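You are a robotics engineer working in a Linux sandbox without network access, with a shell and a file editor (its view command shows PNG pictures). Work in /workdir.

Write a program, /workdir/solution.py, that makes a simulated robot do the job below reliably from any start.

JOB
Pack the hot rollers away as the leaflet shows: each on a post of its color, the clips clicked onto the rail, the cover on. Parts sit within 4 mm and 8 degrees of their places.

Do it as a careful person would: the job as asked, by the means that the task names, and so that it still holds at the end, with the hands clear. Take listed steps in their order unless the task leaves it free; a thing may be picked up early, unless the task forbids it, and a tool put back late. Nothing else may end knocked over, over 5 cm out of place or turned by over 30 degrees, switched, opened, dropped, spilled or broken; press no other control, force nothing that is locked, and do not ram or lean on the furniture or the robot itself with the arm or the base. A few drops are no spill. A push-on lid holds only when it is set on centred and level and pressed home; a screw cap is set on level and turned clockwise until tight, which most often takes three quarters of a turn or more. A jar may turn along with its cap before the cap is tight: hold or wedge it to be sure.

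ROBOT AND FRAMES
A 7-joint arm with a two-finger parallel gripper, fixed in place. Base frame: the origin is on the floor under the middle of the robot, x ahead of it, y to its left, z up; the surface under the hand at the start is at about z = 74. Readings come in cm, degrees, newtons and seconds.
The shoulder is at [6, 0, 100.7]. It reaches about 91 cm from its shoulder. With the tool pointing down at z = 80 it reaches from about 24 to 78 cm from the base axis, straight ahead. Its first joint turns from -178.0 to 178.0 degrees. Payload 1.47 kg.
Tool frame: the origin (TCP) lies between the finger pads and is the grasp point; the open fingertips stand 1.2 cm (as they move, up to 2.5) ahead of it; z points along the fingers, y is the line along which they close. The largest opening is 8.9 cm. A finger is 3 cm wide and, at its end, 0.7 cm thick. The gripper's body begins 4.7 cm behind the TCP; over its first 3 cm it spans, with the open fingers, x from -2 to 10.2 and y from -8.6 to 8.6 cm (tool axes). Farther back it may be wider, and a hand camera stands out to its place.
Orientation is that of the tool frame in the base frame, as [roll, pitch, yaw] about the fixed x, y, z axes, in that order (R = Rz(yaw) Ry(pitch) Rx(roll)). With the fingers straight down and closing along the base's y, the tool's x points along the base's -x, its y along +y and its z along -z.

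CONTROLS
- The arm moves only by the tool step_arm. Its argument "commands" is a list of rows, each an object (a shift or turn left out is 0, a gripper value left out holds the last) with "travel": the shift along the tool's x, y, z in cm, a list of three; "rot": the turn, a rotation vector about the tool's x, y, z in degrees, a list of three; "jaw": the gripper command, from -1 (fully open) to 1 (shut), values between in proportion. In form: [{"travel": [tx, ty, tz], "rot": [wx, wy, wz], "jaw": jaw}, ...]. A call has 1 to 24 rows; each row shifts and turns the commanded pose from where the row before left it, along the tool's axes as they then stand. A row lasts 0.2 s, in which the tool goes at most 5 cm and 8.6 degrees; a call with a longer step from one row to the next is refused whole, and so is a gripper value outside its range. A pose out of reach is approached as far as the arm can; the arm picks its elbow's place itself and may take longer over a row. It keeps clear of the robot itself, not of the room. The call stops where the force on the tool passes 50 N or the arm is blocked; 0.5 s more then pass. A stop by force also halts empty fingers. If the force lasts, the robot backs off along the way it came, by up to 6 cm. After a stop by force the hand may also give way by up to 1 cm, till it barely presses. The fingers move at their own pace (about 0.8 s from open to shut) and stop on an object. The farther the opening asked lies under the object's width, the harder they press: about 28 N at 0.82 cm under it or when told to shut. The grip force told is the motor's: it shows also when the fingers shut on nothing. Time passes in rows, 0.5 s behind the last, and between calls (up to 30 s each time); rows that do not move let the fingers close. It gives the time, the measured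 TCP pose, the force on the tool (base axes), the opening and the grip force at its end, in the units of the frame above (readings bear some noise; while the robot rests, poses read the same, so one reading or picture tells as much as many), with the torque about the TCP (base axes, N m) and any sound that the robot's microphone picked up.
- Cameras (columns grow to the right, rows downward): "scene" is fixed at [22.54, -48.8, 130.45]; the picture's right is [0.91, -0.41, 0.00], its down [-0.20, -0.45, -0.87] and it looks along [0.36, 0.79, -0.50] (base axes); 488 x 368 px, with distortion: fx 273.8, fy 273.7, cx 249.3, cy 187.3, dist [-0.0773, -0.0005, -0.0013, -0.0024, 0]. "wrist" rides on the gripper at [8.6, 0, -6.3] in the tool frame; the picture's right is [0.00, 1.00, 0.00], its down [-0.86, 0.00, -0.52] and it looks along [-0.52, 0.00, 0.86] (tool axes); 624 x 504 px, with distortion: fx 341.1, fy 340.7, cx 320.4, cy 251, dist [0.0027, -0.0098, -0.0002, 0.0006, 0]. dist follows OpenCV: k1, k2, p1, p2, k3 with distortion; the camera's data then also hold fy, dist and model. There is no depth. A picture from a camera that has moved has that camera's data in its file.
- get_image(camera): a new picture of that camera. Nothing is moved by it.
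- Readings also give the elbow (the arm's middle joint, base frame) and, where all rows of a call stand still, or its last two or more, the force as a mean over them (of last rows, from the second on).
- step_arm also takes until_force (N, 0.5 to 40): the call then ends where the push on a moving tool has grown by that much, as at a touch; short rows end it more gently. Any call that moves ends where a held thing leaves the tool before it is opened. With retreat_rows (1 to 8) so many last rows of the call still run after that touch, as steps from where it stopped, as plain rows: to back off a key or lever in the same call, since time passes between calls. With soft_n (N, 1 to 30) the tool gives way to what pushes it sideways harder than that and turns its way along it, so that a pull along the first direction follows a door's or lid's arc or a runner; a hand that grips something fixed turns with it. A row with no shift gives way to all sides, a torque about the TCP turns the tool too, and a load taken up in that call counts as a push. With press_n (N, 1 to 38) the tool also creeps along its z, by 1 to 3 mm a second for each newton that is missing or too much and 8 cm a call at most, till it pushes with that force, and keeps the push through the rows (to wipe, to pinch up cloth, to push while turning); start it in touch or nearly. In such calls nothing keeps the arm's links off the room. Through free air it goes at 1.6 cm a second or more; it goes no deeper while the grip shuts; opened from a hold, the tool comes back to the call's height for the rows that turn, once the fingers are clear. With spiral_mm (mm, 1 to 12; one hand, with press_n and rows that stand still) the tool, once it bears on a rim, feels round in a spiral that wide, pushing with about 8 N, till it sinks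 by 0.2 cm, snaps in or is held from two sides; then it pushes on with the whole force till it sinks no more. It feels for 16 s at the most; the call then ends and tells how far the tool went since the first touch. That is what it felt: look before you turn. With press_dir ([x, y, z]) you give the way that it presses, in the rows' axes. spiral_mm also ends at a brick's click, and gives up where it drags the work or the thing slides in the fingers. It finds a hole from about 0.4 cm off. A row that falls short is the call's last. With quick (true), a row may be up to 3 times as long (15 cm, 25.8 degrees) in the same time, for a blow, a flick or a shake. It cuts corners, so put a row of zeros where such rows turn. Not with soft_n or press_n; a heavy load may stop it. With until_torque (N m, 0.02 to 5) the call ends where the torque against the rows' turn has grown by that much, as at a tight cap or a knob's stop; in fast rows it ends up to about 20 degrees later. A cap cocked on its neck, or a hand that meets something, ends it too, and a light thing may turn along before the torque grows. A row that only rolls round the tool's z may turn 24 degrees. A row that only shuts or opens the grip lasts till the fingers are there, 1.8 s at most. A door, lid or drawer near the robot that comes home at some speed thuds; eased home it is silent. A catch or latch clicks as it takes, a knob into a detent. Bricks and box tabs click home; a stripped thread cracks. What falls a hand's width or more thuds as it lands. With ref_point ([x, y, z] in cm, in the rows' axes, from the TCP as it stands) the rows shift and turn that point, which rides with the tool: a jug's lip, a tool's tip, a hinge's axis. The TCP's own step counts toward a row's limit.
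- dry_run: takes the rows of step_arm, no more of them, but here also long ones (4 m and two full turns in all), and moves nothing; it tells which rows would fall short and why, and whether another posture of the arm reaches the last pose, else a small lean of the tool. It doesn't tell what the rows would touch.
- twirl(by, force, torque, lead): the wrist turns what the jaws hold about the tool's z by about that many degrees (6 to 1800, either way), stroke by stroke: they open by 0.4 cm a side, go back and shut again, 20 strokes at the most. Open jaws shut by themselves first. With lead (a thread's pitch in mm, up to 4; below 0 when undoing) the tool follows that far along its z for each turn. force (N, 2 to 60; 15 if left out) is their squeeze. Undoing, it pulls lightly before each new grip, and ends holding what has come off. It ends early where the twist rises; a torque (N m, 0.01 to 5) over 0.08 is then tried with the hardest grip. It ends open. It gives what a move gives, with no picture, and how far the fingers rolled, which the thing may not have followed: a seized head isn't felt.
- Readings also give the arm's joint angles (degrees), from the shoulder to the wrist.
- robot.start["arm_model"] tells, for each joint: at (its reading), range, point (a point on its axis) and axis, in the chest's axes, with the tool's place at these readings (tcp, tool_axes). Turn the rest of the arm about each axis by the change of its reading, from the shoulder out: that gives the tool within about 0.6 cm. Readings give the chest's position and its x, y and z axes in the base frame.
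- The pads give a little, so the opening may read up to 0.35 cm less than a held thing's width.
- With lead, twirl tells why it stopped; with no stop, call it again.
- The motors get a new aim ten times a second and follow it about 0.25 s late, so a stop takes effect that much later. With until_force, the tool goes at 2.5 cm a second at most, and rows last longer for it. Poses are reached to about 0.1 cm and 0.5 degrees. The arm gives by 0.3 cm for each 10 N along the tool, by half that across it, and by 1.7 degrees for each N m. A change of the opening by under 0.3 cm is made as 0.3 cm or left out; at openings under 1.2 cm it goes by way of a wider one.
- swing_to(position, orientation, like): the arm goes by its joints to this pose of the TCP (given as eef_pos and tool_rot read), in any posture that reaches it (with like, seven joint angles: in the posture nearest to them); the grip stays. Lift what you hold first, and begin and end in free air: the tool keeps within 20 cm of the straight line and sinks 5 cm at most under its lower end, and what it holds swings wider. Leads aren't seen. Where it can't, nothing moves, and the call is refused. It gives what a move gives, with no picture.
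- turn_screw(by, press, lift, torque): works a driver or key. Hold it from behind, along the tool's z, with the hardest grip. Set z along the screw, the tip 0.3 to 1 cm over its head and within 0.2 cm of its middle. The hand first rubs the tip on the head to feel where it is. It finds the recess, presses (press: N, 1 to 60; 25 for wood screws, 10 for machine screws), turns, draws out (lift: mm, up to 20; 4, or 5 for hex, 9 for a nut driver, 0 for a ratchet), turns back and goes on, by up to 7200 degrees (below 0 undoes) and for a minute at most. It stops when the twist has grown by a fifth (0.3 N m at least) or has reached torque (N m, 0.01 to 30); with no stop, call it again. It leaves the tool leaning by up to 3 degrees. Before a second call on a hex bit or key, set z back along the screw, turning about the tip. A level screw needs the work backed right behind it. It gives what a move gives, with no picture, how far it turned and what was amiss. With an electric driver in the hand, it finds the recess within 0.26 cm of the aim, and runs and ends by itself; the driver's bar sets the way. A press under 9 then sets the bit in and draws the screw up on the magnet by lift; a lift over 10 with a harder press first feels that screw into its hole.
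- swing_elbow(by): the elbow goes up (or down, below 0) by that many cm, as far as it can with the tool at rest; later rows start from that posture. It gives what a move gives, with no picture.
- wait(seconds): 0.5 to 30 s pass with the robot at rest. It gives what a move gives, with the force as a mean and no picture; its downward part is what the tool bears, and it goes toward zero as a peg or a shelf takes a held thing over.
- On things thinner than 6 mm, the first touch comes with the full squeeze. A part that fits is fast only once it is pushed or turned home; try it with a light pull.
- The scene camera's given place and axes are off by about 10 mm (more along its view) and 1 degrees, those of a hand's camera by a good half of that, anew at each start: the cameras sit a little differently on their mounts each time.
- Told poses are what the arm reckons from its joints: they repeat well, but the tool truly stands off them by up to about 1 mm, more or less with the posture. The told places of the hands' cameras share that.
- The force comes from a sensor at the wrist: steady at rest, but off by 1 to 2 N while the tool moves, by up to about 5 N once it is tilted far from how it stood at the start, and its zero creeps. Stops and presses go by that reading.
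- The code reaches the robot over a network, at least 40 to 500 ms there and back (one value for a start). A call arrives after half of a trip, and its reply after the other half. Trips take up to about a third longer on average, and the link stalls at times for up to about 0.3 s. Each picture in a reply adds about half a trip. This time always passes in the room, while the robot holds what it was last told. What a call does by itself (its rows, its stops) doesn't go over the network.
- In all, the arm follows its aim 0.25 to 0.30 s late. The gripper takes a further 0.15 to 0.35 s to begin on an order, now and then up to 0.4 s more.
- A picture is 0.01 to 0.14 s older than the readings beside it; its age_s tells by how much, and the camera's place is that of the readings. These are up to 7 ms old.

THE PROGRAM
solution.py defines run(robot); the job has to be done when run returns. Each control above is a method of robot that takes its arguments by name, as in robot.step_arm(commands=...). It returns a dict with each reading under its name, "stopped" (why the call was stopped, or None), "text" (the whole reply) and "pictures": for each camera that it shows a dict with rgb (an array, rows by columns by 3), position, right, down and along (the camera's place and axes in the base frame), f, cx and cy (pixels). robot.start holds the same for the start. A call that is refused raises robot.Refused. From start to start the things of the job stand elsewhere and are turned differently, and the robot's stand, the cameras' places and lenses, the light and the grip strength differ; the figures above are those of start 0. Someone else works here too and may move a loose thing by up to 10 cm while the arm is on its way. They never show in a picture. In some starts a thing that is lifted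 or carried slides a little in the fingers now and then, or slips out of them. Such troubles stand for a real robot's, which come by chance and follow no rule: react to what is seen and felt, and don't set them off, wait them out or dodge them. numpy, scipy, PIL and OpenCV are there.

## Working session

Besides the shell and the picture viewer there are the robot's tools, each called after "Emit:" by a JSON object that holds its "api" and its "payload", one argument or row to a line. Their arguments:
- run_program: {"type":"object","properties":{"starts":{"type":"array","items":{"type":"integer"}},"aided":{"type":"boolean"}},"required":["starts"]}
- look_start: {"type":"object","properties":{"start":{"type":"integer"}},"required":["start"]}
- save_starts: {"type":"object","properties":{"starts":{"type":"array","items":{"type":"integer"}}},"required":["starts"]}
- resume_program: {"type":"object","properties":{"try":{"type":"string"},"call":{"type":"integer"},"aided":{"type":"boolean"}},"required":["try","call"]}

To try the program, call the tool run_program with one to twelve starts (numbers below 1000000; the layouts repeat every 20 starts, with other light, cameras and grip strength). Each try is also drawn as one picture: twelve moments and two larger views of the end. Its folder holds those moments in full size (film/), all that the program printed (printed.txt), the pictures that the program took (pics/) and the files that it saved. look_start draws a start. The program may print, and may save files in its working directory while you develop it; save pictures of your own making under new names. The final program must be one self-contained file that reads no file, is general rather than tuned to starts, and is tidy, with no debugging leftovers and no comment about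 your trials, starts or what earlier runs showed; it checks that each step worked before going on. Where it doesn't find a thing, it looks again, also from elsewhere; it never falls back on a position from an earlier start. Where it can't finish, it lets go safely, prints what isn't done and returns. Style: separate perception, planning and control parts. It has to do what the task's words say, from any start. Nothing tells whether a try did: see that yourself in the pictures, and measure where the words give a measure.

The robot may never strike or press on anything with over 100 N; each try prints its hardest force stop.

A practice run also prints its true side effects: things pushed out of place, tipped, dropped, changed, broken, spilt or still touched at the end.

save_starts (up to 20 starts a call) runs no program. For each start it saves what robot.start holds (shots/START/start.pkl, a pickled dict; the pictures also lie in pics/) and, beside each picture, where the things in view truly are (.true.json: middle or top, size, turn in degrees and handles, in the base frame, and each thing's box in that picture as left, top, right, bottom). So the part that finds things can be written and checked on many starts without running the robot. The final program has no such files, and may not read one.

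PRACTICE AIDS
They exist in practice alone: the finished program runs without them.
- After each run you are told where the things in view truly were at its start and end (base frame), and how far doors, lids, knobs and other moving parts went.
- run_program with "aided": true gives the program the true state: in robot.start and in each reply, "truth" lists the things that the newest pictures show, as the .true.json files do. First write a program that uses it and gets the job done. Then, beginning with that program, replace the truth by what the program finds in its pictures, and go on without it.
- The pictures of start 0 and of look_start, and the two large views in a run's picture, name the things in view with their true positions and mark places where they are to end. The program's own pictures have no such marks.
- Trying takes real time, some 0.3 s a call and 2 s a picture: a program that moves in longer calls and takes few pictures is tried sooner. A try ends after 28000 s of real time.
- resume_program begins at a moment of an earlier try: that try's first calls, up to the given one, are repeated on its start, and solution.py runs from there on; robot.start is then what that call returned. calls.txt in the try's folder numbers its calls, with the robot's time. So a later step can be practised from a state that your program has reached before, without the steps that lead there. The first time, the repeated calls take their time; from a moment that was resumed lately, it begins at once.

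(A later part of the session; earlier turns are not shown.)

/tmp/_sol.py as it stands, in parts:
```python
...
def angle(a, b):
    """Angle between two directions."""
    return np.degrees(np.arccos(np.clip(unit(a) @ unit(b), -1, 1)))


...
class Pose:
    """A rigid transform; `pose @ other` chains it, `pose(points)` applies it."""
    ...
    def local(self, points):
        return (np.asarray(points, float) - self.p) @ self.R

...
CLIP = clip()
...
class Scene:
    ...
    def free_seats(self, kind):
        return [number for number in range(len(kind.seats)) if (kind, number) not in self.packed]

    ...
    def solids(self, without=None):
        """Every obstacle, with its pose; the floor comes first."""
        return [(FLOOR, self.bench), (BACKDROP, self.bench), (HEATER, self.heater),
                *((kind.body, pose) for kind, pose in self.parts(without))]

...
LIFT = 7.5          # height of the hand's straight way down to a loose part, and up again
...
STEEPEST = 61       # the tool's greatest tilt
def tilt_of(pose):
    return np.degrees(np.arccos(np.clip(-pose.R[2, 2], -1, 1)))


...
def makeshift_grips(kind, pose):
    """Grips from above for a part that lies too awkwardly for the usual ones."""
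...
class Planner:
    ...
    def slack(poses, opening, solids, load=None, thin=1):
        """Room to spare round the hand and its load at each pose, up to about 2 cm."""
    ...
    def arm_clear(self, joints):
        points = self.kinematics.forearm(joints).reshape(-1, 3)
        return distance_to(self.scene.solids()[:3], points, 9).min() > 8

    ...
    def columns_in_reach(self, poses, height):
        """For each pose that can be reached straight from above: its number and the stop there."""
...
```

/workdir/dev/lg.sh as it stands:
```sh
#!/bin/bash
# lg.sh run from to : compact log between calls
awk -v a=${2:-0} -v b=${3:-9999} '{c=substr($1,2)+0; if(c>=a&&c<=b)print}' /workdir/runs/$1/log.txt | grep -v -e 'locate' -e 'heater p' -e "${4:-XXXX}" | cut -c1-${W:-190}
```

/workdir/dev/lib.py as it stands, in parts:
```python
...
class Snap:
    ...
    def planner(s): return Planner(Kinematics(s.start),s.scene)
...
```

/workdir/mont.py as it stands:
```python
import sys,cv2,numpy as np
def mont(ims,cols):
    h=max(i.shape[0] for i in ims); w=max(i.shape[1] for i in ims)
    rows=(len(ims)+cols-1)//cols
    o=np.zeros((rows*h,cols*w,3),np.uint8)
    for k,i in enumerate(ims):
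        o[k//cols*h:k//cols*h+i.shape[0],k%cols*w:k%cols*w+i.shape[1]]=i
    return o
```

```bash
cd /workdir; cat dev/src/20_product.py; sed -n 200,260p dev/src/10_base.py
```

```text
# ======================================================================================
# Product data: the set, the bench and the hand
# ======================================================================================
# The heater's frame has its origin on the board under the heater's middle, x along the rail
# and y toward the leaflet. The bench is described in the frame in which the heater is found.

BOARD_HEIGHT = 74.92
DECK = 3.6
RAIL_Y = -5.7
POSTS = {"purple roller": [(-1.2, 4.93), (-7.4, 4.93)],
         "teal roller": [(7.4, 4.9), (7.4, -0.5)],
         "pink roller": [(2.2, -0.66), (-2.8, -0.66), (-7.8, -0.66)]}
POST_RADIUS = {"purple roller": 0.97, "teal roller": 0.75, "pink roller": 0.5}
DISC_RADIUS = {"purple roller": 2.065, "teal roller": 1.705, "pink roller": 1.38}

HEATER = Solid(
    [box((-11.6, 11.6), (-9.6, 9.6), (0, DECK - 0.1)),
     box((-10, 10), (RAIL_Y - 0.4, RAIL_Y + 0.4), (DECK, 5.8)),
     *mirrored(box((-11.3, 11.3), (8.98, 9.3), (DECK, 4.05))),
     *(box((x - 0.17, x + 0.17), (-9.3, 9.3), (DECK, 4.05)) for x in (-11.13, 11.13)),
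     *(box((x - 0.35, x + 0.35), (RAIL_Y - 0.8, RAIL_Y + 0.8), (DECK, 4.95))
       for x in np.arange(-9.8, 10, 2.8)),
     *(drum(POST_RADIUS[name] + 0.05, (DECK, 8.4), place, 10)
       for name, places in POSTS.items() for place in places)], spacing=5)
FLOOR = Solid([box((-62, 62), (-24, 48), (-8, -0.9)), box((-38.8, 38.8), (-20, 31.5), (-0.9, 0))],
              spacing=50)
BACKDROP = Solid([prism((-21.2, 21.2), [(11.7, 0), (26.8, 26.8), (31.5, 26.8), (31.5, 0)]),
                  prism((-22.4, 22.4), [(14.8, 8), (26, 28), (31.5, 28), (31.5, 8)]),
                  box((-90, -62), (-120, 70), (-70, 90)), box((-90, 90), (48, 70), (-70, 90))],
                 spacing=50)
LOW_LAYER, HIGH_LAYER = (Solid([box((-62, 62), (-24, 48), (-8, top))], spacing=50) for top in (6.2, 10.5))


@dataclass
class Grip:
    """A way to hold a part: the tool's pose in the part's frame."""
    pose: Pose
    width: float
    cost: float
    seats: bool
    square: bool = True  # the pads lie flat on it, so its width and its place between them are known


@dataclass(eq=False)
class Kind:
    """A kind of part. In its own frame it stands as it does when packed."""
    name: str
    body: Solid            # the room it takes
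    mark: Solid            # what the camera sees of it
    hue: tuple             # direction of its colour in (red - green, blue - green); None: dark
    attitudes: np.ndarray  # rotations among which its own is searched
    twins: list            # rotations that leave it as it is
    rests: tuple           # rotations in which it stands, and those in which it lies
    grips: list
    seats: list            # its places, in the heater's frame
    hover: float           # height over a seat from which it goes straight down
    retries: list          # shifts in the heater's frame to try when it does not go in
    caught: float          # height over a seat below which the part is taken to have found it
    clicks: bool = False
    skin: np.ndarray = field(init=False)
    sketches: tuple = field(init=False, default=None)

    def __post_init__(self):
        self.skin = self.body.skin(max(0.6, (self.body.high - self.body.low).max() / 18))


def finger_reach(opening):
    """How far the fingertips stand ahead of the tool's origin; they swing on a linkage."""
    return np.sqrt(5.5 ** 2 - (opening / 2 - 0.9) ** 2) - 3.0


class Hand:
    """The gripper with its camera at a given opening, in the tool's frame."""

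    PAD = 1.5  # half the width of a finger

    def __init__(self, opening):
        y, tip, pad = opening / 2, finger_reach(opening), self.PAD
        bulge = 5.5 + 0.35 * opening
        fingers = mirrored(box((-pad, pad), (y, y + 1.35), (tip - 3.9, tip)))
        links = mirrored(prism((-pad, pad), [(y, tip - 3.9), (y + 1.35, tip - 3.9), (bulge, -6.5),
                                             (y + 3.2, tip - 5.7), (bulge, -9.5), (y, -9.5)]))
        rest = [np.vstack([box((-2.5, 2.5), (-4, 4), [-4.7]), box((-3.8, 3.8), (-5, 5), (-9, -15))]),
                box((-5.8, -3.3), (-3.5, 3.5), (-12, -6.8)), drum(4.3, (-27, -15), sides=10),
                np.array([[x, side, z] for side in (-2.3, 2.3) for x, z in
                          [(10.4, -5.0), (11.3, -7.4), (6.8, -7.2), (3, -11), (3, -15)]])]
        self.front = Solid(fingers + links, spacing=5)
        parts = [(Solid(pieces, spacing=5).skin(spacing), margin) for pieces, spacing, margin in
                 ((fingers, 0.6, 0.1), (links, 1.0, 0.1), (rest, 1.6, 0.6))]
        self.points = np.vstack([points for points, _ in parts])
        self.margins = np.concatenate([np.full(len(points), margin) for points, margin in parts])

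    @staticmethod
    @lru_cache(maxsize=None)
    def _of_millimetres(millimetres):
        return Hand(millimetres / 10)

    @classmethod
    def at(cls, opening):
        return cls._of_millimetres(round(10 * min(max(opening, 0), 8.9)))


def grip_fan(side, width, leans, centre, depth, floors, seat_lean, cost=0.0, shorts=(0.0, 0.35)):
    """Grips that close along `side` and lean about it by the given angles.

    The fingertips pass `depth` beyond the height `centre`, less one of the `shorts`, and keep
    their corners off the surfaces that the part may rest on: floors = (flank's, foot's).
    """
    flank = np.cross(side, Z)
    grips = []
    for lean, lying, short in itertools.product(leans, (False, True), shorts):
        sin, cos = np.sin(np.radians(lean)), np.cos(np.radians(lean))
        out, up = -depth * abs(sin), max(centre - depth * cos, floors[1] + Hand.PAD * abs(sin))
        if lying:
            if floors[0] is None or not 25 < abs(lean) < 155:
                continue
            out = max(out, floors[0] + Hand.PAD * abs(cos))
        back = sin * flank + cos * Z
        tip = out * np.sign(sin) * flank + up * Z
        pose = Pose(axes_from(-back, np.cross(back, side)),
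                    tip + (finger_reach(width) + short) * back)
        grips.append(Grip(pose, width, cost + min(abs(lean), 45) / 30 + 0.2 * lying + 3 * short,
                          abs(lean) <= seat_lean))
    return grips


def both_ways(*angles):
    return sorted({sign * a for a in angles for sign in (1, -1)})


def ring(radius, count):
    return [radius * heading(a) for a in np.arange(count) * 360 / count]


def roller(name, radius, hue):
    flange = np.vstack([drum(radius - 0.04, (2.74, 3.1)), drum(radius + 0.02, (2.82, 3.0))])
    body = Solid([drum(radius - 0.15, (-3.05, 3.05)), flange, flange * [1, 1, -1]], spacing=0.35)
    axes = [*dome(110), *ring(1, 36)[:18]]
    return Kind(name, body, body, hue, np.array([align(Z, axis) for axis in axes]),
                [turn(X, flip) @ turn(Z, a) for flip in (0, 180) for a in range(0, 360, 15)],
                ([np.eye(3), turn(X, 180)], [turn(Y, 90), turn(Y, -90)]),
                grip_fan(Y, 2 * radius - 0.12, both_ways(0, 15, 30, 40, 50, 60, 90), 1.7, 1.1,
                         (0.25 - radius, -2.8), seat_lean=40),
                [Pose(p=(*place, DECK + 3.1)) for place in POSTS[name]],
                hover=7.5, retries=ring(0.3, 5), caught=3.0)


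def clip():
    jaw = [prism((-0.9, 0.9), [(0.68, -1.77), (1.02, -1.77), (1.12, -0.85), (0.6, -0.85),
                               (0.46, -1.5)]),
           prism((-0.9, 0.9), [(1.12, -0.85), (1.0, 0.03), (0.5, 0.03), (0.6, -0.85)])]
    wing = prism((-0.7, 0.7), [(0.25, 0.66), (0.68, 0.66), (1.0, 1.8), (0.75, 1.8)])
    body = Solid([box((-0.9, 0.9), (-1.0, 1.0), (0.03, 0.66)), *mirrored(*jaw, wing)], spacing=0.2)
    axes = [*dome(75), *-dome(75), *ring(1, 30)]
    attitudes = [axes_from(axis, Z + 0.01 * X) @ turn(Z, a) for axis in axes for a in range(0, 180, 18)]
    leans = both_ways(0, 10, 20, 30, 35, 45, 55, 60, 75, 90, 105, 120, 135, 150, 165, 180)
    return Kind("clip", body, body, None, np.array(attitudes), [np.eye(3), turn(Z, 180)],
                ([np.eye(3)], [turn(axis, a) for axis in (X, Y) for a in (90, -90)]),
                grip_fan(Y, 2.2, leans, 0, 0.55, (-0.7, -1.55), seat_lean=20)
                + grip_fan(X, 1.8, leans, 0, 0.55, (-0.9, -1.55), seat_lean=-1, cost=0.3)
                + [grip for side, width in ((Y, 2.2), (X, 1.8)) for grip in grip_fan(
                    side, width, both_ways(90), 0, 0.55, (None, -1.55), -1, shorts=(0.6, 0.8, 1.0))],
                [Pose(p=(x, RAIL_Y, 5.8)) for x in np.linspace(-8.4, 8.4, 7)],
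                hover=6.0, retries=[*ring(0.2, 2), *ring(0.4, 4)], caught=0.5, clicks=True)


def cover():
    """Its frame lies in the middle of the handle, the one part that is not clear."""
    half = np.array([3.4, 0.75, 1.25])
    handle = np.vstack([box(*np.outer(half - 0.3, (-1, 1))) + 0.3 * unit(d)
                        for d in grid(*[(-1, 0, 1)] * 3) if d.any()])
    shell = box((-10.8, 10.8), (-8.8, 8.8), (-8.55, -1.25))
    leans = both_ways(0, 10, 20, 30, 40, 45, 50, 55)
    return Kind("cover", Solid([shell, box(*np.outer(half, (-1, 1)))], spacing=5), Solid([handle]),
                PURPLE.hue, np.array([turn(Z, a) for a in range(0, 180, 6)]),
                [np.eye(3), turn(Z, 180)], ([np.eye(3)], []),
                grip_fan(Y, 1.5, leans, 0, 1.0, (None, -0.95), seat_lean=45)
                + grip_fan(X, 6.8, leans, 0, 1.0, (None, -0.95), seat_lean=-1, cost=1.5),
                [Pose(p=(0, 0, DECK + 8.55))], hover=8.0, retries=[], caught=0.75)


PURPLE = roller("purple roller", 1.87, (0.42, 0.91))
TEAL = roller("teal roller", 1.52, (-1.0, -0.05))
PINK = roller("pink roller", 1.2, (0.92, 0.39))
CLIP = clip()
COVER = cover()
ROLLERS = [PURPLE, TEAL, PINK]
LEAFLET_ORDER = [*ROLLERS, CLIP, COVER]
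DISCS = [(kind, Solid([drum(DISC_RADIUS[kind.name], (DECK - 0.01, DECK), place)
                       for place in POSTS[kind.name]], spacing=0.35)) for kind in ROLLERS]
DISC_CENTRES = np.array([(*place, DECK) for kind in ROLLERS for place in POSTS[kind.name]])


@dataclass(eq=False)
class Thing:
    kind: Kind
    pose: Pose
    setbacks: int = 0
    misses: list = field(default_factory=list)  # tool poses at which taking it has failed


class Scene:
    """What is known of the bench: where the heater is, what is loose and what is packed."""

    def __init__(self, heater):
        self.bench = self.heater = heater
        self.loose = []
        self.packed = {}  # (kind, seat number) -> pose in the heater's frame
        self.surveyed = False

    def free_seats(self, kind):
        return [number for number in range(len(kind.seats)) if (kind, number) not in self.packed]

    def parts(self, without=None):
        """The kind and the pose of each part, packed or loose."""
        return [*((kind, self.heater @ pose) for (kind, _), pose in self.packed.items()),
                *((thing.kind, thing.pose) for thing in self.loose if thing is not without)]

    def solids(self, without=None):
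        """Every obstacle, with its pose; the floor comes first."""
        return [(FLOOR, self.bench), (BACKDROP, self.bench), (HEATER, self.heater),
                *((kind.body, pose) for kind, pose in self.parts(without))]

    def has_room_for(self, kind, pose):
        """Whether a part at this pose has something under it and cuts into nothing."""
        floor, backdrop, *others = self.solids()
        points, hollow = pose(kind.skin), kind is COVER
        return (all(np.linalg.norm(other.p - pose.p) > 1.4 for _, other in self.parts())
                and distance_to([floor, backdrop, *([] if hollow else others)], points).min() > -0.45
                and distance_to([floor, *others], points).min() < 0.6)

    def on_floor(self, kind, pose):
        """A measured pose, set on the floor if it dips into it or if a cover floats just over it."""
        gap = FLOOR.distance(self.bench.local(pose(kind.skin))).min()
        return pose.shifted(-gap * Z) if gap < (0.4 if kind is COVER else 0) else pose

    def airspace(self):
        """The obstacles, and the layer over the table in which unseen things may stand."""
        return [*self.solids(), (LOW_LAYER if self.surveyed else HIGH_LAYER, self.bench)]

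    def screens(self, without=None):
        """Everything that may hide a part from the camera, with its pose."""
        return [(BACKDROP, self.bench), (HEATER, self.heater),
                *((kind.mark, pose) for kind, pose in self.parts(without))]


def distance_to(solids, points, limit=4.0):
    """Distance of each point from the nearest of the solids, up to the limit."""
    distance = np.full(len(points), float(limit))
    for solid, pose in solids:
        low, high = (bound(pose(box(*zip(solid.low, solid.high))), axis=0) for bound in (np.min, np.max))
        near = np.flatnonzero(points[:, 2] < high[2] + limit)
        near = near[((points[near] > low - limit) & (points[near] < high + limit)).all(1)]
        if len(near):
            distance[near] = np.minimum(distance[near], solid.distance(pose.local(points[near])))
    return distance


def hidden_by(solids, eye, points):
    """Whether one of the solids stands between the eye and each point."""
    hidden = np.zeros(len(points), bool)
    rays = unit(points - eye)
    for solid, pose in solids:
        middle = pose((solid.low + solid.high) / 2) - eye
        miss = np.linalg.norm(np.cross(rays, middle), axis=1)
        near = np.flatnonzero(~hidden & (miss < np.linalg.norm(solid.high - solid.low) / 2))
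        if len(near):
            hidden[near] = solid.blocks(pose.local(eye), pose.local(points[near]))
    return hidden
                n = int(np.ceil(np.linalg.norm([b - a, c - a, c - b], axis=1).max() / spacing * 2))
                shares = grid(range(n + 1), range(n + 1)) / n
                points.append(a + shares[shares.sum(1) <= 1.001] @ [b - a, c - a])
        points = np.vstack(points)
        points = points[self.distance(points) > -0.02]
        return points[np.unique(np.floor(points / spacing + 0.5), axis=0, return_index=True)[1]]
```

```bash
cd /workdir; cat dev/src/41_kin.py dev/src/50_control.py
```

```text
# ======================================================================================
# Planning
# ======================================================================================

class Kinematics:
    """The arm's joints, worked out with the elbow kept straight up."""

    FREE = [0, 1, 3, 4, 5, 6]

    def __init__(self, start):
        model = start["arm_model"]
        chest = Pose(np.transpose(start["chest axes"]), start["chest position"])
        self.zero = np.array(model["at"], float)
        self.limits = np.array(model["range"], float)
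        self.axes = unit(np.array(model["axis"]) @ chest.R.T)
        self.points = chest(model["point"])
        u, _, v = np.linalg.svd(np.transpose(model["tool_axes"]))
        self.tool = chest @ Pose(u @ v, model["tcp"])
        self.shoulder = self.points[0]

    def _chain(self, joints):
        """Tool rotations and positions, joint axes and joint points for rows of angles."""
        R, p = np.tile(np.eye(3), (len(joints), 1, 1)), np.zeros((len(joints), 3))
        axes, points = [], []
        for axis, point, q in zip(self.axes, self.points, np.radians(joints - self.zero).T):
            axes.append(R @ axis)
            points.append(R @ point + p)
            K = np.cross(np.eye(3), axis)
            R = R @ (np.eye(3) + np.sin(q)[:, None, None] * K
                     + (1 - np.cos(q))[:, None, None] * (K @ K))
            p = points[-1] - R @ point
        return R @ self.tool.R, R @ self.tool.p + p, np.stack(axes, 1), np.stack(points, 1)

    def poses(self, joints):
        R, p, _, _ = self._chain(np.atleast_2d(joints))
        return [Pose(*pair) for pair in zip(R, p)]

    def forearm(self, joints):
        """Points along the wrist and the near half of the forearm."""
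        points = self._chain(np.atleast_2d(joints))[3]
        elbow, wrist, flange = points[:, 3], points[:, 5], points[:, 6]
        return np.stack([wrist, (wrist + flange) / 2, 0.8 * wrist + 0.2 * elbow,
                         0.6 * wrist + 0.4 * elbow], 1)

    def _guess(self, R, p):
        """Joint angles that come near each pose, from the arm's plane alone."""
        wrist = p - 24.7 * R[:, :, 2] - self.shoulder
        joints = np.zeros((len(p), 7))
        joints[:, 0] = np.degrees(np.arctan2(wrist[:, 1], wrist[:, 0]))
        reach = np.linalg.norm(wrist[:, :2], axis=1)
        joints[:, 1] = np.interp(reach, [25, 45, 65, 72], [-20, 10, 50, 70])
        joints[:, 3] = np.interp(reach, [25, 45, 65, 72], [155, 120, 65, 35])
        axes = self._chain(joints)[2]
        along, hinge, tool_z = axes[:, 4], axes[:, 5], R[:, :, 2]
        wanted = unit(np.cross(along, tool_z))
        joints[:, 4] = np.degrees(np.arctan2((np.cross(hinge, wanted) * along).sum(1),
                                             (hinge * wanted).sum(1)))
        joints[:, 5] = np.degrees(np.arccos(np.clip((along * tool_z).sum(1), -1, 1)))
        near = self._chain(joints)[0]
        joints[:, 6] = np.degrees(np.arctan2((R[:, :, 0] * near[:, :, 1]).sum(1),
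                                             (R[:, :, 0] * near[:, :, 0]).sum(1)))
        return joints

    def solve(self, poses, seeds=None):
        """Joint angles for each pose, and whether the arm holds that pose comfortably."""
        R, p = np.array([pose.R for pose in poses]), np.array([pose.p for pose in poses])
        joints = self._guess(R, p) if seeds is None else np.array(seeds, float)
        for _ in range(25):
            now_R, now_p, axes, points = self._chain(joints)
            spin = Rotation.from_matrix(R @ now_R.transpose(0, 2, 1)).as_rotvec()
            error = np.hstack([p - now_p, 25 * spin])
            if np.abs(error).max() < 0.01:
                break
            J = np.concatenate([np.cross(axes, now_p[:, None] - points), 25 * axes], 2)[:, self.FREE]
            step = np.linalg.solve(J @ J.transpose(0, 2, 1) + np.eye(6), J @ error[:, :, None])[:, :, 0]
            largest = np.abs(step).max(1, keepdims=True)
            joints[:, self.FREE] += np.degrees(step * np.minimum(1, 0.4 / (largest + 1e-9)))
        if seeds is None:
            joints[:, 6] = (joints[:, 6] + 180) % 360 - 180
        room = np.minimum(joints - self.limits[:, 0], self.limits[:, 1] - joints).min(1)
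        good = (np.abs(error).max(1) < 0.05) & (room > 6) & (joints[:, 3] > 20)
        return joints, good & (joints[:, 5] > 8) & (np.abs(joints[:, 4]) < 125)


# ======================================================================================
# Control
# ======================================================================================

class Mishap(Exception):
    """A step did not work; the job may go on after another look."""


class NoWay(Mishap):
    """The robot has refused a swing, as it does close to its own body and its camera mast."""


class Arm:
    """Moves the arm and the fingers, and keeps the latest readings."""

    def __init__(self, robot):
        self.robot = robot
        self.sounds = ""
        self._read(robot.start)

    def _read(self, reply):
        rotation = Rotation.from_euler("xyz", reply["tool_rot"], degrees=True)
        self.pose = Pose(rotation.as_matrix(), reply["eef_pos"])
        self.joints = np.array(reply["joint angles"], float)
        self.opening, self.clock = reply["width"], reply["clock"]
        self.sounds += str(reply.get("heard") or "")
        return not reply.get("stopped") and not any("out of reach" in key for key in reply)

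    def _step(self, rows, **options):
        try:
            return self._read(self.robot.step_arm(commands=rows, **options))
        except self.robot.Refused as refusal:
            raise Mishap(f"a move was refused: {refusal}") from refusal

    @property
    def stop(self):
        return Stop(self.pose, self.joints)

    def swing(self, stop):
        """Goes to a stop by the joints. False if something ends the move early."""
        angles = Rotation.from_matrix(stop.pose.R).as_euler("xyz", degrees=True)
        try:
            return self._read(self.robot.swing_to(position=stop.pose.p.tolist(), orientation=angles.tolist(),
                                                  like=stop.joints.tolist()))
        except self.robot.Refused as refusal:
            raise NoWay(f"a swing was refused: {refusal}") from refusal

    def slide(self, target, step=3.0, force=None):
        """Goes in a straight line, `step` cm a row. False if a touch or anything else ends it."""
        distance, degrees = self.pose.gap_to(target)
        count = int(max(distance / step, degrees / 6)) + 1
        poses = [self.pose.toward(target, i / count) for i in range(count + 1)]
        rows = [{"travel": a.local(b.p).tolist(), "rot": a.rotation_to(b).tolist()}
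                for a, b in zip(poses, poses[1:])]
        guard = {"until_force": force} if force else {}
        return all(self._step(rows[i:i + 24], **guard) for i in range(0, count, 24))

    def rise(self, height):
        return self.slide(self.pose.shifted(height * Z), step=1.5)

    def lower(self, target, force, beyond):
        """Goes down to a pose and up to `beyond` past it, slowly at the end, till it touches.

        Gives the height over the pose at which it came to rest.
        """
        if self.pose.p[2] < target.p[2] + 0.8 or self.slide(target.shifted(0.6 * Z), 0.35, force):
            self.slide(target.shifted(-beyond * Z), 0.1, force)
        return self.pose.p[2] - target.p[2]

    def open_to(self, opening):
        if abs(opening - self.opening) > 0.15:
            self._step([{"jaw": max(-1.0, 1 - 2 * float(opening) / 8.9)}])

    def close(self):
        self._step([{"jaw": 1.0}])

    def heard_snap(self):
        return "snap" in self.sounds or "click" in self.sounds

    def shoot(self, camera):
        return self.robot.get_image(camera=camera)["pictures"][camera]
```

```bash
cd /workdir; cat > dev/t_why.py <<'E'
exec(open('/workdir/dev/lib.py').read())
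s=Snap(sys.argv[1],sys.argv[2]); pl=s.planner(); t=s.scene.loose[s.d['thing']]
print(t.kind.name,t.pose.p,'bench',s.scene.bench.local(t.pose.p)); print(t.pose.R, 'shoulder',pl.kinematics.shoulder, np.linalg.norm((t.pose.p-pl.kinematics.shoulder)[:2]))
kind=t.kind
for name,offs in (('usual',[(grip, Pose(twin) @ grip.pose) for grip in kind.grips for twin in kind.twins]),('make',[(g,g.pose) for g in makeshift_grips(kind,t.pose)])):
    poses=[t.pose@o for _,o in offs]
    cols=pl.columns_in_reach(poses,LIFT)
    print(name,len(offs),'down',sum(tilt_of(p)<STEEPEST for p in poses),'reach',len(cols))
    others=s.scene.solids(without=t)
    rows=[]
    for i,h in cols:
        g=offs[i][0]
        rows.append((pl.slack([poses[i]],g.width,others[:1])[0],pl.slack([poses[i]],g.width+2,others)[0],pl.slack([poses[i]],g.width+2,[(kind.body,t.pose)])[0],tilt_of(poses[i]),g.width,angle(g.pose.R[:,2],-Z),pl.arm_clear(h.joints)))
    for r in sorted(rows,reverse=True)[:12]: print(np.array(r))
E
python3 dev/t_why.py 013_start24 r131; dev/lg.sh 013_start33 620 900 'step_arm  ' | grep -v -e held -e '  new' | head -90
```

```text
clip [59.43 54.83 75.32] bench [40.39  5.71  0.41]
[[ 0.21  0.39 -0.9 ]
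 [-0.01  0.92  0.39]
 [ 0.98 -0.08  0.2 ]] shoulder [  6.    -0.   100.71] 76.56110812983336
usual 448 down 90 reach 0
make 180 down 180 reach 36
[-0.11 -0.51  0.73 12.    2.65 78.89  1.  ]
[-0.11 -0.51  0.7  12.    2.65 78.89  1.  ]
[-0.14 -0.48  0.65 12.    2.65 78.89  1.  ]
[-0.14 -0.37  0.67 12.    2.65 78.89  1.  ]
[-0.14 -0.3   0.67 12.    2.65 78.89  1.  ]
[-0.14 -0.3   0.69 12.    2.65 78.89  1.  ]
[-0.19 -0.37  0.64 24.    2.83 79.63  1.  ]
[-0.19 -0.4   0.69 24.    2.83 79.63  1.  ]
[-0.21 -0.45  0.67 24.    2.83 79.63  1.  ]
[-0.21 -0.47  0.68 24.    2.83 79.63  1.  ]
[-0.26 -0.3   0.71 12.    2.65 78.89  1.  ]
[-0.26 -0.3   0.67 12.    2.65 78.89  1.  ]
[621 1142s] set down clip [52.61 18.31 76.69] tilt0 err[ 0.01  0.01 -7.51] T1 target [52.52 18.31 78.6 ] tilt 0
[622 1147s]     step_arm 4 [52.56 18.35 79.32] F [-0.3  0.3 -0.4] w 2.21   
[623 1150s]     step_arm 4 [52.57 18.33 78.64] F [-0.3  0.2  0.1] w 2.21 stopped in row 11  
[632 1163s] r122 scan 1.6s loose [0, 0, 0, 5, 1] gone []
[632 1163s] inspect True clip [52.68 18.35 76.71] tilt0 err[-0.02  0.05  0.01] T0
[632 1163s] r123 transfer 0.4s ('aim', 1, 'w', 2.2, 'lean', 0, 'tilt', 0, 'open', 4.2, array([  22.,   13.,    0.,  119.,   -0.,   48., -118.]))
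[632 1163s] r124 pick [52.67 18.36 78.66]
[636 1173s]     step_arm 6 [52.57 18.44 78.62] F [-0.3  0.2 -0.2] w 4.19   
[640 1177s] set down clip [52.61 18.31 76.69] tilt0 err[ 0.01  0.01 -7.51] T1 target [52.35 18.34 78.62] tilt 0
[641 1182s]     step_arm 4 [52.39 18.42 79.12] F [-0.3  0.2 -0.3] w 2.21   
[642 1185s]     step_arm 4 [52.31 18.32 78.62] F [-0.5 -0.1  0.4] w 2.21 stopped in row 9:  
[651 1199s] r126 scan 2.0s loose [0, 0, 0, 5, 1] gone []
[651 1199s] inspect True clip [52.43 18.32 76.69] tilt0 err[-0.07  0.12 -0.01] T0
[651 1199s] r127 transfer 0.4s ('aim', 1, 'w', 2.2, 'lean', 0, 'tilt', 0, 'open', 4.2, array([ 21.,  13.,   0., 119.,   0.,  48.,  62.]))
[651 1199s] r128 pick [52.43 18.32 78.64]
[655 1210s]     step_arm 6 [52.4  18.32 78.66] F [-0.3  0.1 -0.3] w 4.16   
[659 1214s] set down clip [52.61 18.31 76.69] tilt0 err[ 0.01  0.11 -7.51] T0 target [52.58 18.28 78.66] tilt 0
[660 1217s]     step_arm 4 [52.58 18.33 82.02] F [-0.2  0.1 -0.4] w 0.0 stopped in row 12  
[660 1217s] LET GO <run_path>.Mishap: it has slipped out
[668 1228s] r130 scan 0.7s loose [0, 0, 0, 5, 1] gone []
[668 1228s] inspect True clip [52.51 18.53 76.7 ] tilt0 err[ 0.01  0.03 -0.  ] T0
[668 1228s] r131 transfer 0.4s ('aim', 1, 'w', 2.2, 'lean', 0, 'tilt', 0, 'open', 4.2, array([  22.,   13.,    0.,  119.,   -0.,   48., -117.]))
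[668 1228s] r132 pick [52.5  18.54 78.64]
[672 1237s]     step_arm 6 [52.51 18.47 78.69] F [-0.5  0.  -0.3] w 4.16   
[676 1242s] set down clip [52.61 18.31 76.69] tilt0 err[-0.09  0.11 -7.61] T1 target [52.6  18.19 78.52] tilt 0
[677 1247s]     step_arm 4 [52.6  18.23 79.06] F [-0.3  0.  -0.4] w 2.21   
[678 1249s]     step_arm 4 [52.61 18.22 78.64] F [-0.4  0.   0.1] w 2.21 stopped in row 8:  
[687 1263s] r134 scan 1.8s loose [0, 0, 0, 5, 1] gone []
[687 1263s] inspect True clip [52.61 18.28 76.7 ] tilt0 err[ 0.01  0.08 -0.  ] T0
[687 1263s] r135 transfer 0.4s ('aim', 1, 'w', 2.2, 'lean', 0, 'tilt', 0, 'open', 4.2, array([ 21.,  13.,   0., 119.,   0.,  48.,  61.]))
[687 1263s] r136 pick [52.6  18.27 78.64]
[691 1273s]     step_arm 6 [52.56 18.25 78.61] F [-0.3  0.  -0.5] w 4.16   
[695 1278s] set down clip [52.61 18.31 76.69] tilt0 err[-0.09  0.01 -7.51] T0 target [52.58 18.28 78.57] tilt 0
[696 1283s]     step_arm 4 [52.6  18.38 79.1 ] F [-0.7  0.  -0.4] w 2.24   
[697 1286s]     step_arm 4 [52.56 18.28 78.62] F [-0.7  0.1  0. ] w 2.24 stopped in row 9:  
[706 1298s] r138 scan 1.6s loose [0, 0, 0, 5, 1] gone []
[706 1298s] inspect True clip [52.59 18.28 76.69] tilt0 err[-0.01  0.08 -0.01] T0
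[706 1298s] r139 transfer 0.4s ('aim', 1, 'w', 2.2, 'lean', 0, 'tilt', 0, 'open', 4.2, array([  22.,   13.,    0.,  119.,   -0.,   48., -119.]))
[706 1298s] r140 pick [52.58 18.29 78.64]
[710 1308s]     step_arm 6 [52.6  18.26 78.63] F [-0.4  0.  -0.1] w 4.19   
[714 1312s] set down clip [52.61 18.31 76.69] tilt0 err[-0.09  0.01 -7.51] T0 target [52.59 18.21 78.64] tilt 0
[715 1317s]     step_arm 4 [52.66 18.3  79.14] F [-0.7  0.1 -0.5] w 2.21   
[716 1320s]     step_arm 4 [52.62 18.17 78.66] F [-0.8  0.   0.1] w 2.21 stopped in row 9:  
[725 1334s] r142 scan 1.8s loose [0, 0, 0, 5, 1] gone []
[725 1334s] inspect True clip [52.56 18.27 76.72] tilt0 err[-0.04  0.07  0.02] T0
[725 1334s] r143 transfer 0.4s ('aim', 1, 'w', 2.2, 'lean', 0, 'tilt', 0, 'open', 4.2, array([ 21.,  13.,   0., 119.,   1.,  48.,  62.]))
[725 1334s] r144 pick [52.57 18.25 78.66]
[729 1344s]     step_arm 6 [52.5  18.25 78.62] F [-0.6  0.  -0.5] w 4.16   
[733 1349s] set down clip [52.61 18.31 76.69] tilt0 err[-0.09  0.01 -7.41] T0 target [52.53 18.28 78.61] tilt 0
[734 1354s]     step_arm 4 [52.6  18.33 79.33] F [-0.6 -0.1 -0.6] w 2.24   
[735 1357s]     step_arm 4 [52.57 18.32 78.65] F [-0.7 -0.1 -0.1] w 2.24 stopped in row 10  
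[744 1370s] r146 scan 1.3s loose [0, 0, 0, 5, 1] gone []
[744 1370s] inspect True clip [52.63 18.34 76.69] tilt0 err[-0.07  0.04 -0.01] T0
[744 1370s] r147 transfer 0.5s ('aim', 1, 'w', 2.2, 'lean', 0, 'tilt', 0, 'open', 4.2, array([  22.,   13.,    0.,  119.,   -0.,   48., -118.]))
[744 1370s] r148 pick [52.63 18.34 78.64]
[748 1380s]     step_arm 6 [52.64 18.36 78.61] F [-0.8 -0.1 -0.5] w 4.19   
[752 1384s] set down clip [52.61 18.31 76.69] tilt0 err[-0.09  0.01 -7.51] T0 target [52.67 18.14 78.54] tilt 0
[753 1389s]     step_arm 4 [52.59 18.07 79.21] F [-0.5 -0.2 -0.6] w 2.21   
[754 1392s]     step_arm 4 [52.63 18.14 78.66] F [-0.7 -0.3 -0.1] w 2.21 stopped in row 9:  
[763 1406s] r150 scan 1.7s loose [0, 0, 0, 5, 1] gone []
[763 1406s] inspect True clip [52.63 18.25 76.7 ] tilt0 err[ 0.03  0.05 -0.  ] T0
[763 1406s] r151 transfer 0.4s ('aim', 1, 'w', 2.2, 'lean', 0, 'tilt', 0, 'open', 4.2, array([ 21.,  13.,   0., 119.,   1.,  48.,  62.]))
[763 1406s] r152 pick [52.63 18.24 78.64]
[767 1416s]     step_arm 6 [52.61 18.27 78.62] F [-0.5 -0.1 -0.5] w 4.22   
[771 1421s] set down clip [52.61 18.31 76.69] tilt0 err[ 0.01  0.11 -7.51] T1 target [52.51 18.34 78.58] tilt 0
[772 1426s]     step_arm 4 [52.57 18.39 79.14] F [-0.4 -0.2 -0.5] w 2.21   
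[773 1428s]     step_arm 4 [52.61 18.31 78.62] F [-0.5 -0.1  0. ] w 2.21 stopped in row 8:  
[782 1441s] r154 scan 1.3s loose [0, 0, 0, 5, 1] gone []
[782 1441s] inspect True clip [52.66 18.35 76.69] tilt0 err[-0.04  0.05 -0.01] T0
[782 1441s] r155 transfer 0.4s ('aim', 1, 'w', 2.2, 'lean', 0, 'tilt', 0, 'open', 4.2, array([  21.,   13.,    0.,  119.,   -0.,   48., -118.]))
[782 1441s] r156 pick [52.66 18.35 78.64]
[786 1450s]     step_arm 6 [52.63 18.31 78.61] F [-0.6 -0.1 -0.6] w 4.22   
[790 1455s] set down clip [52.61 18.31 76.69] tilt0 err[-0.09  0.11 -7.51] T0 target [52.61 18.24 78.55] tilt 0
[791 1460s]     step_arm 4 [52.57 18.35 79.21] F [-0.6 -0.3 -0.8] w 2.21   
[792 1463s]     step_arm 4 [52.6  18.38 78.63] F [-0.8 -0.2 -0.3] w 2.21 stopped in row 9:  
[801 1476s] r158 scan 1.9s loose [0, 0, 0, 5, 1] gone []
[801 1476s] inspect True clip [52.61 18.29 76.7 ] tilt0 err[ 0.01  0.09 -0.  ] T0
[801 1476s] r159 transfer 0.4s ('aim', 1, 'w', 2.2, 'lean', 0, 'tilt', 0, 'open', 4.2, array([ 21.,  13.,   0., 119.,   0.,  48.,  61.]))
[801 1476s] r160 pick [52.62 18.28 78.64]
[805 1487s]     step_arm 6 [52.61 18.3  78.63] F [-0.6 -0.2 -0.7] w 4.16   
[808 1491s] LET GO <run_path>.Mishap: it has slipped out
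[816 1501s] r161 scan 0.8s loose [0, 0, 0, 5, 1] gone []
[816 1501s] inspect True clip [51.13 18.39 76.69] tilt0 err[-0.07  0.09 -0.01] T0
[816 1501s] r162 transfer 0.4s ('aim', 1, 'w', 2.2, 'lean', 0, 'tilt', 0, 'open', 4.2, array([  22.,   11.,    0.,  122.,   -0.,   47., -110.]))
[816 1501s] r163 pick [51.12 18.4  78.64]
[820 1511s]     step_arm 6 [51.09 18.47 78.63] F [-0.5 -0.2 -0.6] w 4.19   
[824 1516s] set down clip [52.61 18.31 76.69] tilt0 err[-0.09  0.01 -7.51] T1 target [52.5  18.26 78.57] tilt 0
[825 1520s]     step_arm 4 [52.47 18.22 79.18] F [-0.5 -0.1 -0.5] w 2.21   
[826 1523s]     step_arm 4 [52.47 18.21 78.66] F [-0.6 -0.2 -0.1] w 2.21 stopped in row 9:  
[835 1536s] r165 scan 1.5s loose [0, 0, 0, 5, 1] gone []
```

```bash
cd /workdir; W=170 dev/lg.sh 013_start33 400 615 'step_arm  ' | grep -v -e held -e 'set down' -e ' pick ' | head -70; cat > /tmp/a.py <<'E'
exec(open('/workdir/dev/lib.py').read())
s=Snap('013_start33','r123'); sc=s.scene
for t in sc.loose: print(t.kind.name, sc.heater.local(t.pose.p), t.pose.p, angle(t.pose.R[:,2],Z))
print(sc.free_seats(CLIP))
E
python3 /tmp/a.py
```

```text
[402 748s] r076 scan 1.1s loose [0, 0, 0, 7, 1] gone []
[402 748s] inspect True clip [42.59 18.37 76.69] tilt0 err[-0.01  0.07 -0.01] T0
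[402 748s] r077 transfer 0.1s ('aim', 0, 'w', 2.2, 'lean', 0, 'tilt', 0, 'open', 4.2, array([ 27.,  -2.,   0., 139.,  -0.,  44.,  86.]))
[406 756s]     step_arm 6 [42.59 18.37 78.58] F [-0.4  0.1 -0.6] w 4.19   
[411 762s] insert seat 4 shift [0. 0. 0.] target [53.35 38.41 82.58] tilt 0
[413 767s]     step_arm 6 [53.32 38.38 83.15] F [ 2.  -0.4 -0.2] w 2.18   
[414 769s]     step_arm 6 [53.35 38.39 82.9 ] F [ 2.2 -1.5 -0.9] w 2.18 stopped in row 7: {'heard': 'snap'} 
[417 772s] r080 seated True 4 0.72 n127 [0.05 0.04 0.04] clip [53.35 38.28 80.76] tilt0 err[-0.05  0.08  0.06] T0
[417 772s] insert -> True
[425 784s] r081 scan 0.5s loose [0, 0, 0, 6, 1] gone []
[425 784s] inspect True clip [50.03  9.13 75.84] tilt90 err[0.03 0.13 0.04] T90
[425 784s] r082 transfer 0.1s ('aim', 1, 'w', 2.2, 'lean', 60, 'tilt', 30, 'open', 4.2, array([ 25.,   8.,   0., 129., -38.,  52., -59.]))
[429 793s]     step_arm 6 [49.76 10.01 78.04] F [-0.4 -0.1 -0.5] w 4.16   
[437 809s]     step_arm 4 [52.95 13.67 78.37] F [-0.3  0.  -0.7] w 2.27   
[438 812s]     step_arm 4 [52.94 13.7  77.75] F [-0.4  0.2 -0.3] w 2.27 stopped in row 10  
[447 825s] r085 scan 0.2s loose [0, 0, 0, 6, 1] gone []
[447 825s] inspect True clip [54.61 12.33 76.69] tilt0 err[-0.09  0.03 -0.01] T0
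[447 825s] r086 transfer 0.1s ('aim', 0, 'w', 2.2, 'lean', 0, 'tilt', 0, 'open', 4.2, array([ 14.,  13.,   0., 119.,  -0.,  48.,  55.]))
[451 833s]     step_arm 6 [54.65 12.34 78.66] F [-0.3 -0.4 -0.5] w 4.19   
[456 840s] insert seat 3 shift [0. 0. 0.] target [53.31 41.14 82.64] tilt 0
[458 844s]     step_arm 6 [53.3  41.2  83.21] F [ 2.4  0.4 -0.3] w 2.21   
[459 847s]     step_arm 6 [53.35 41.16 82.77] F [ 0.6 -0.6  0.7] w 2.21 stopped in row 10  
[460 850s]     step_arm 12 [53.36 41.13 82.63] F [ 2.9  0.  -0.5] w 2.21 stopped in row 11 {'heard': 'snap'} 
[463 853s] r089 seated True 3 0.71 n124 [ 0.07 -0.02  0.04] clip [53.32 41.07 80.76] tilt0 err[-0.08  0.07  0.06] T0
[463 853s] insert -> True
[470 863s] r090 scan 1.7s loose [0, 0, 0, 5, 1] gone []
[470 863s] inspect True clip [50.57 25.46 75.83] tilt90 err[-0.03  0.06  0.03] T90
[470 863s] r091 transfer 0.5s ('aim', 1, 'w', 2.2, 'lean', 60, 'tilt', 30, 'open', 4.2, array([ 31.,   6.,   0., 138.,  57.,  13., -77.]))
[475 875s]     step_arm 6 [49.99 24.67 77.93] F [-0.6  0.  -0.8] w 4.16   
[484 891s]     step_arm 4 [40.43 34.13 78.27] F [-0.4  0.2 -0.7] w 2.27   
[485 894s]     step_arm 4 [40.4  34.11 77.63] F [-0.5  0.3 -0.3] w 2.27 stopped in row 10  
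[495 908s] r094 scan 5.7s loose [0, 0, 0, 5, 1] gone []
[495 908s] inspect True clip [42.5  34.23 76.7 ] tilt1 err[-0.    0.03  0.  ] T0
[495 908s] r095 transfer 0.0s ('aim', 0, 'w', 2.2, 'lean', 0, 'tilt', 1, 'open', 4.2, array([ 43.,  13.,   0., 119.,   1.,  48.,  43.]))
[499 924s]     step_arm 6 [42.47 34.17 78.61] F [-0.5  0.  -0.7] w 4.16   
[503 930s] insert seat 2 shift [0. 0. 0.] target [53.3  43.76 82.6 ] tilt 0
[505 934s]     step_arm 6 [53.34 43.67 83.26] F [ 2.2  0.3 -0.5] w 2.21   
[506 937s]     step_arm 6 [53.37 43.78 82.62] F [ 1.8 -0.3 -1.1] w 2.21 stopped in row 10 {'heard': 'snap'} 
[509 940s] r098 seated True 2 0.73 n137 [-0.05  0.07  0.08] clip [53.38 43.93 80.8 ] tilt0 err[-0.02  0.03  0.1 ] T0
[509 940s] insert -> True
[518 952s] r099 scan 1.9s loose [0, 0, 0, 4, 1] gone []
[518 952s] inspect True clip [71.76 15.89 75.85] tilt90 err[-0.04  0.09  0.05] T90
[518 952s] r100 transfer 0.9s ('aim', 2, 'w', 2.2, 'lean', 105, 'tilt', 15, 'open', 4.2, array([ 8., 48.,  0., 66., 17., 67., 76.]))
[522 964s]     step_arm 6 [71.76 15.37 77.93] F [-0.5  0.1 -0.6] w 4.19   
[527 974s]     step_arm 4 [53.17 18.12 78.69] F [-0.4  0.  -0.7] w 2.27   
[528 977s]     step_arm 4 [53.11 18.04 78.01] F [-0.5 -0.2 -0.3] w 2.27 stopped in row 11  
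[538 992s] r103 scan 2.1s loose [0, 0, 0, 4, 1] gone []
[538 992s]       new clip [52.7  18.34 75.83] tilt90 err[0.   0.04 0.03] T90
[538 992s] inspect False clip [52.61 18.31 75.82] tilt90 err[-0.09  0.01  0.02] T90
[544 1002s] r104 scan 1.7s loose [0, 0, 0, 4, 1] gone []
[544 1002s]       new clip [52.63 18.29 76.01] tilt88 err[-0.07 -0.01  0.21] T90
[544 1002s] inspect False clip [52.7  18.34 75.83] tilt90 err[0.   0.04 0.03] T90
[550 1010s] r105 scan 2.2s loose [0, 0, 0, 4, 1] gone []
[550 1010s] inspect True clip [52.7  18.33 75.83] tilt90 err[-0.    0.03  0.03] T90
[550 1010s] r106 transfer 0.6s ('aim', 1, 'w', 2.2, 'lean', 30, 'tilt', 60, 'open', 4.2, array([  39.,   10.,    0.,  140., -100.,   49.,  145.]))
[556 1024s]     step_arm 6 [51.11 18.92 77.77] F [-0.2  0.3 -0.7] w 4.19   
[565 1041s]     step_arm 4 [51.11 19.54 79.19] F [-0.2  0.1 -0.9] w 2.21   
[566 1044s]     step_arm 4 [51.1  19.46 78.57] F [-0.3  0.1 -0.4] w 2.21 stopped in row 10  
[575 1057s] r110 scan 1.0s loose [0, 0, 0, 5, 1] gone []
[575 1057s]       new clip [66.21 26.83 76.9 ] tilt87 err[-1.79  0.23  1.1 ] T90
[575 1057s] inspect True clip [52.51 18.39 76.69] tilt0 err[-0.09  0.09 -0.01] T0
[575 1057s] r111 transfer 0.4s ('aim', 1, 'w', 2.2, 'lean', 0, 'tilt', 0, 'open', 4.2, array([ 21.,  13.,   0., 119.,   0.,  48.,  61.]))
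[579 1067s]     step_arm 6 [52.49 18.38 78.62] F [-0.3  0.2 -0.7] w 4.22   
[584 1076s]     step_arm 4 [52.62 18.29 79.15] F [-0.3  0.1 -0.7] w 2.21   
[585 1078s]     step_arm 4 [52.63 18.35 78.63] F [-0.5  0.  -0.4] w 2.21 stopped in row 8:  
[594 1092s] r114 scan 1.7s loose [0, 0, 0, 5, 1] gone []
[594 1092s] inspect True clip [52.61 18.41 76.69] tilt0 err[ 0.01  0.11 -0.01] T0
[594 1092s] r115 transfer 0.4s ('aim', 1, 'w', 2.2, 'lean', 0, 'tilt', 0, 'open', 4.2, array([  22.,   13.,    0.,  119.,   -0.,   48., -118.]))
[598 1102s]     step_arm 6 [52.6  18.39 78.59] F [-0.3  0.4 -0.5] w 4.16   
[603 1112s]     step_arm 4 [52.72 18.17 79.17] F [-0.3  0.2 -0.7] w 2.21   
cover [-30.12  -3.9    8.56] [55.09 71.2  83.48] 0.038520619846783136
clip [14.44  8.92  0.91] [67.95 26.66 75.83] 90.22350367915654
clip [-6.85 -7.3   5.45] [51.7  47.93 80.36] 51.29548932830456
clip [-7.91 -5.94  4.54] [53.06 49.   79.46] 86.93012908064114
clip [14.27  7.18  1.98] [66.21 26.83 76.9 ] 87.09677159849517
clip [22.73 -6.36  1.79] [52.68 18.35 76.71] 0.22644920138897384
[0, 1]
```

```bash
cd /workdir; grep -h '  new' runs/013_start*/log.txt runs/012_start2[68]/log.txt | python3 -c "
import sys,re,numpy as np
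for l in sys.stdin:
    m=re.search(r'err\[(.*?)\]',l)
    if m and np.linalg.norm(np.array(m.group(1).split(),float))>0.6: print(l.strip())
"; echo; grep -n -B3 -e 'new clip \[51.7' -e 'new clip \[53.0' runs/013_start33/log.txt | cut -c1-160 | head -30; grep -e 'locate.*\[51.7' -e 'locate.*\[53.0' -e 'locate.*\[66.2' runs/013_start33/log.txt | head; echo; for s in 20 21 25 29; do echo == $s; grep -A8 'slipped' runs/013_start$s/log.txt | grep -v -e locate -e 'heater p' | grep -e slipped -e inspect -e new| cut -c1-150; done
```

```text
[98 181s]       new clip [49.98 27.1  80.53] tilt49 err[11.78  4.2   4.73] T90
[448 833s]       new clip [47.71 27.38 78.75] tilt67 err[-5.69 -0.82 -1.95] T0
[496 925s]       new clip [51.23 37.23 80.74] tilt83 err[-2.17  6.23  0.04] T0
[522 1135s]       new clip [58.74 53.54 76.02] tilt52 err[-0.66 -1.26  0.72] T79
[309 695s]       new clip [28.39 40.99 82.01] tilt58 err[4.39 8.29 6.21] T90
[403 901s]       new clip [30.62 30.55 76.26] tilt70 err[1.52 0.25 0.46] T90
[114 221s]       new clip [27.65 42.85 79.92] tilt84 err[-3.25 11.95  4.12] T90
[159 305s]       new clip [23.31 48.09 83.46] tilt90 err[ 6.41 12.49  7.66] T90
[212 379s]       new clip [51.7  47.93 80.36] tilt51 err[10.2   2.43  4.56] T90
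[212 379s]       new clip [52.38 44.01 79.72] tilt81 err[10.88 -1.49  3.92] T90
[212 379s]       new clip [53.06 49.   79.46] tilt87 err[11.56  3.5   3.66] T90
[575 1057s]       new clip [66.21 26.83 76.9 ] tilt87 err[-1.79  0.23  1.1 ] T90
[159 297s]       new clip [54.57 31.66 80.14] tilt60 err[-2.53  4.56  4.34] T90

251-[212 379s]         locate ('0.69 n66', 'clip [53.06 49.   79.46] tilt87 err[11.56  3.5   3.66] T90') 0.2s
252-[212 379s]         locate ('0.40 n406', 'clip [51.34 38.68 80.61] tilt51 err[11.24  3.68  4.81] T90') 0.3s
253-[212 379s] r039 scan 4.7s loose [0, 0, 0, 10, 1] gone []
254:[212 379s]       new clip [51.7  47.93 80.36] tilt51 err[10.2   2.43  4.56] T90
255-[212 379s]       new clip [52.38 44.01 79.72] tilt81 err[10.88 -1.49  3.92] T90
256:[212 379s]       new clip [53.06 49.   79.46] tilt87 err[11.56  3.5   3.66] T90
[212 379s]         locate ('0.55 n291', 'clip [51.7  47.93 80.36] tilt51 err[10.2   2.43  4.56] T90') 0.2s
[212 379s]         locate ('0.44 n372', 'clip [51.7  35.62 80.33] tilt52 err[11.6   0.62  4.53] T90') 0.3s
[212 379s]         locate ('0.57 n186', 'clip [53.07 32.87 79.18] tilt90 err[12.97 -2.13  3.38] T90') 0.2s
[212 379s]         locate ('0.45 n200', 'clip [53.09 36.07 79.12] tilt113 err[12.99  1.07  3.32] T90') 0.3s
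[212 379s]         locate ('0.69 n66', 'clip [53.06 49.   79.46] tilt87 err[11.56  3.5   3.66] T90') 0.2s
[257 462s]         locate ('0.38 n465', 'clip [51.79 35.19 82.2 ] tilt34 err[-1.61  2.59  1.5 ] T0') 0.4s
[544 1002s]         locate ('0.37 n378', 'clip [51.71 19.24 75.51] tilt2 err[-0.99  0.94 -0.29] T90') 0.3s
[575 1057s]         locate ('0.56 n277', 'clip [66.21 26.83 76.9 ] tilt87 err[-1.79  0.23  1.1 ] T90') 0.2s

== 20
[175 335s] LET GO <run_path>.Mishap: it has slipped out
[320 594s] LET GO <run_path>.Mishap: it has slipped out
== 21
[481 897s] LET GO <run_path>.Mishap: it has slipped out
[526 991s] LET GO <run_path>.Mishap: it has slipped out
[535 1001s] inspect True clip [54.75  8.69 75.81] tilt90 err[0.05 0.09 0.01] T90
== 25
[410 918s] LET GO <run_path>.Mishap: it has slipped out
[535 1202s] LET GO <run_path>.Mishap: it has slipped out
[543 1216s] inspect True clip [41.75 42.67 76.68] tilt0 err[-0.15 -0.03 -0.02] T0
== 29
[373 706s] LET GO <run_path>.Mishap: it has slipped out
[392 741s] LET GO <run_path>.Mishap: it has slipped out
[400 751s] inspect True clip [47.05 38.32 75.84] tilt90 err[0.05 0.02 0.04] T90
```

```bash
cd /workdir; grep -n -B12 -A6 -i -e 'stops so far' runs/013_start21/log.txt | grep -v -e locate | head -40 | cut -c1-200
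```

```text
824-[776 1431s] r166 scan 0.2s loose [0, 0, 0, 0, 1] gone []
825-[776 1431s] inspect True cover [59.08 31.37 83.61] tilt1 err[-0.02  0.07 -0.09] T1
826-[776 1431s] r167 transfer 0.1s ('aim', 0, 'w', 1.5, 'lean', 0, 'tilt', 1, 'open', 3.5, array([ 30.,  28.,   0.,  80.,   1.,  71., 120.]))
827-[776 1431s] r168 pick [59.03 31.27 88.81]
828-[778 1435s]     step_arm  [59.01 31.27 96.32] F [ 0.7  0.2 -0.2] w 3.48   
829-[780 1439s]     step_arm 6 [59.06 31.27 88.79] F [ 0.7  0.4 -0.5] w 3.48   
830-[781 1440s]     step_arm  [59.04 31.24 88.75] F [ 0.7  0.5 -0.4] w 1.61   
831-[784 1443s] r169 held p212 0.79 n86 moved [-0.03  0.02 -0.  ] [-0.   -0.    0.01] cover [59.03 31.21 91.44] tilt0 err[-0.07  0.11 -0.06] T1 0.0s
832-[784 1443s]   heater p212 0.82 n109 [58.98 31.26 74.9 ] -89.76
833-[784 1443s] insert seat 0 shift [0. 0. 0.] target [59.   31.23 88.57] tilt 0
834-[786 1449s]     step_arm 6 [59.   31.3  89.04] F [ 0.4  0.3 -2.2] w 1.61   
835:[787 1450s]     step_arm 6 [58.92 31.12 88.81] F [ 0.3  0.1 -2.6] w 1.61 stopped in row 6: {'stops so far': '1, the hardest at 50 N'} 
836:[788 1452s]     step_arm  [58.92 31.16 88.84] F [ 0.5  0.1 -0.4] w 2.16  {'stops so far': '1, the hardest at 50 N'} 
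837:[789 1454s]     step_arm  [59.05 31.19 96.61] F [ 0.3  0.1 -0.5] w 2.16  {'stops so far': '1, the hardest at 50 N'} 
838:[790 1456s]     step_arm  [59.   31.17 96.66] F [ 0.3  0.2 -0.1] w 8.89  {'stops so far': '1, the hardest at 50 N'} 
839:[791 1458s]     swing_to  [55.42 33.05 96.74] F [0.7 0.3 0. ] w 8.89  {'stops so far': '1, the hardest at 50 N'} 
840:[793 1461s]     swing_to  [53.7  34.81 95.75] F [0.9 0.4 0.1] w 8.89  {'stops so far': '1, the hardest at 50 N'} 
841:[794 1465s]     swing_to  [52.06 36.78 95.08] F [ 0.5  0.4 -0.1] w 8.89  {'stops so far': '1, the hardest at 50 N'} 
842:[796 1469s]     swing_to  [59.85 27.08 96.23] F [ 0.5 -0.1  0. ] w 8.89  {'stops so far': '1, the hardest at 50 N'} 
843-[797 1469s]   heater p215 0.82 n389 [59.04 31.27 74.9 ] -89.45
844-[797 1469s]   heater p215 0.82 n389 [59.04 31.27 74.9 ] -89.45
845-[797 1469s] r170 seated True 0 0.91 n258 [-0.03 -0.18 -0.06] cover [58.85 31.31 83.33] tilt0 err[-0.05  0.21 -0.07] T0
846-[797 1469s] insert -> True
847-[797 1469s] end: pictures 215 real 1282s cpu 150s 380 MB
```

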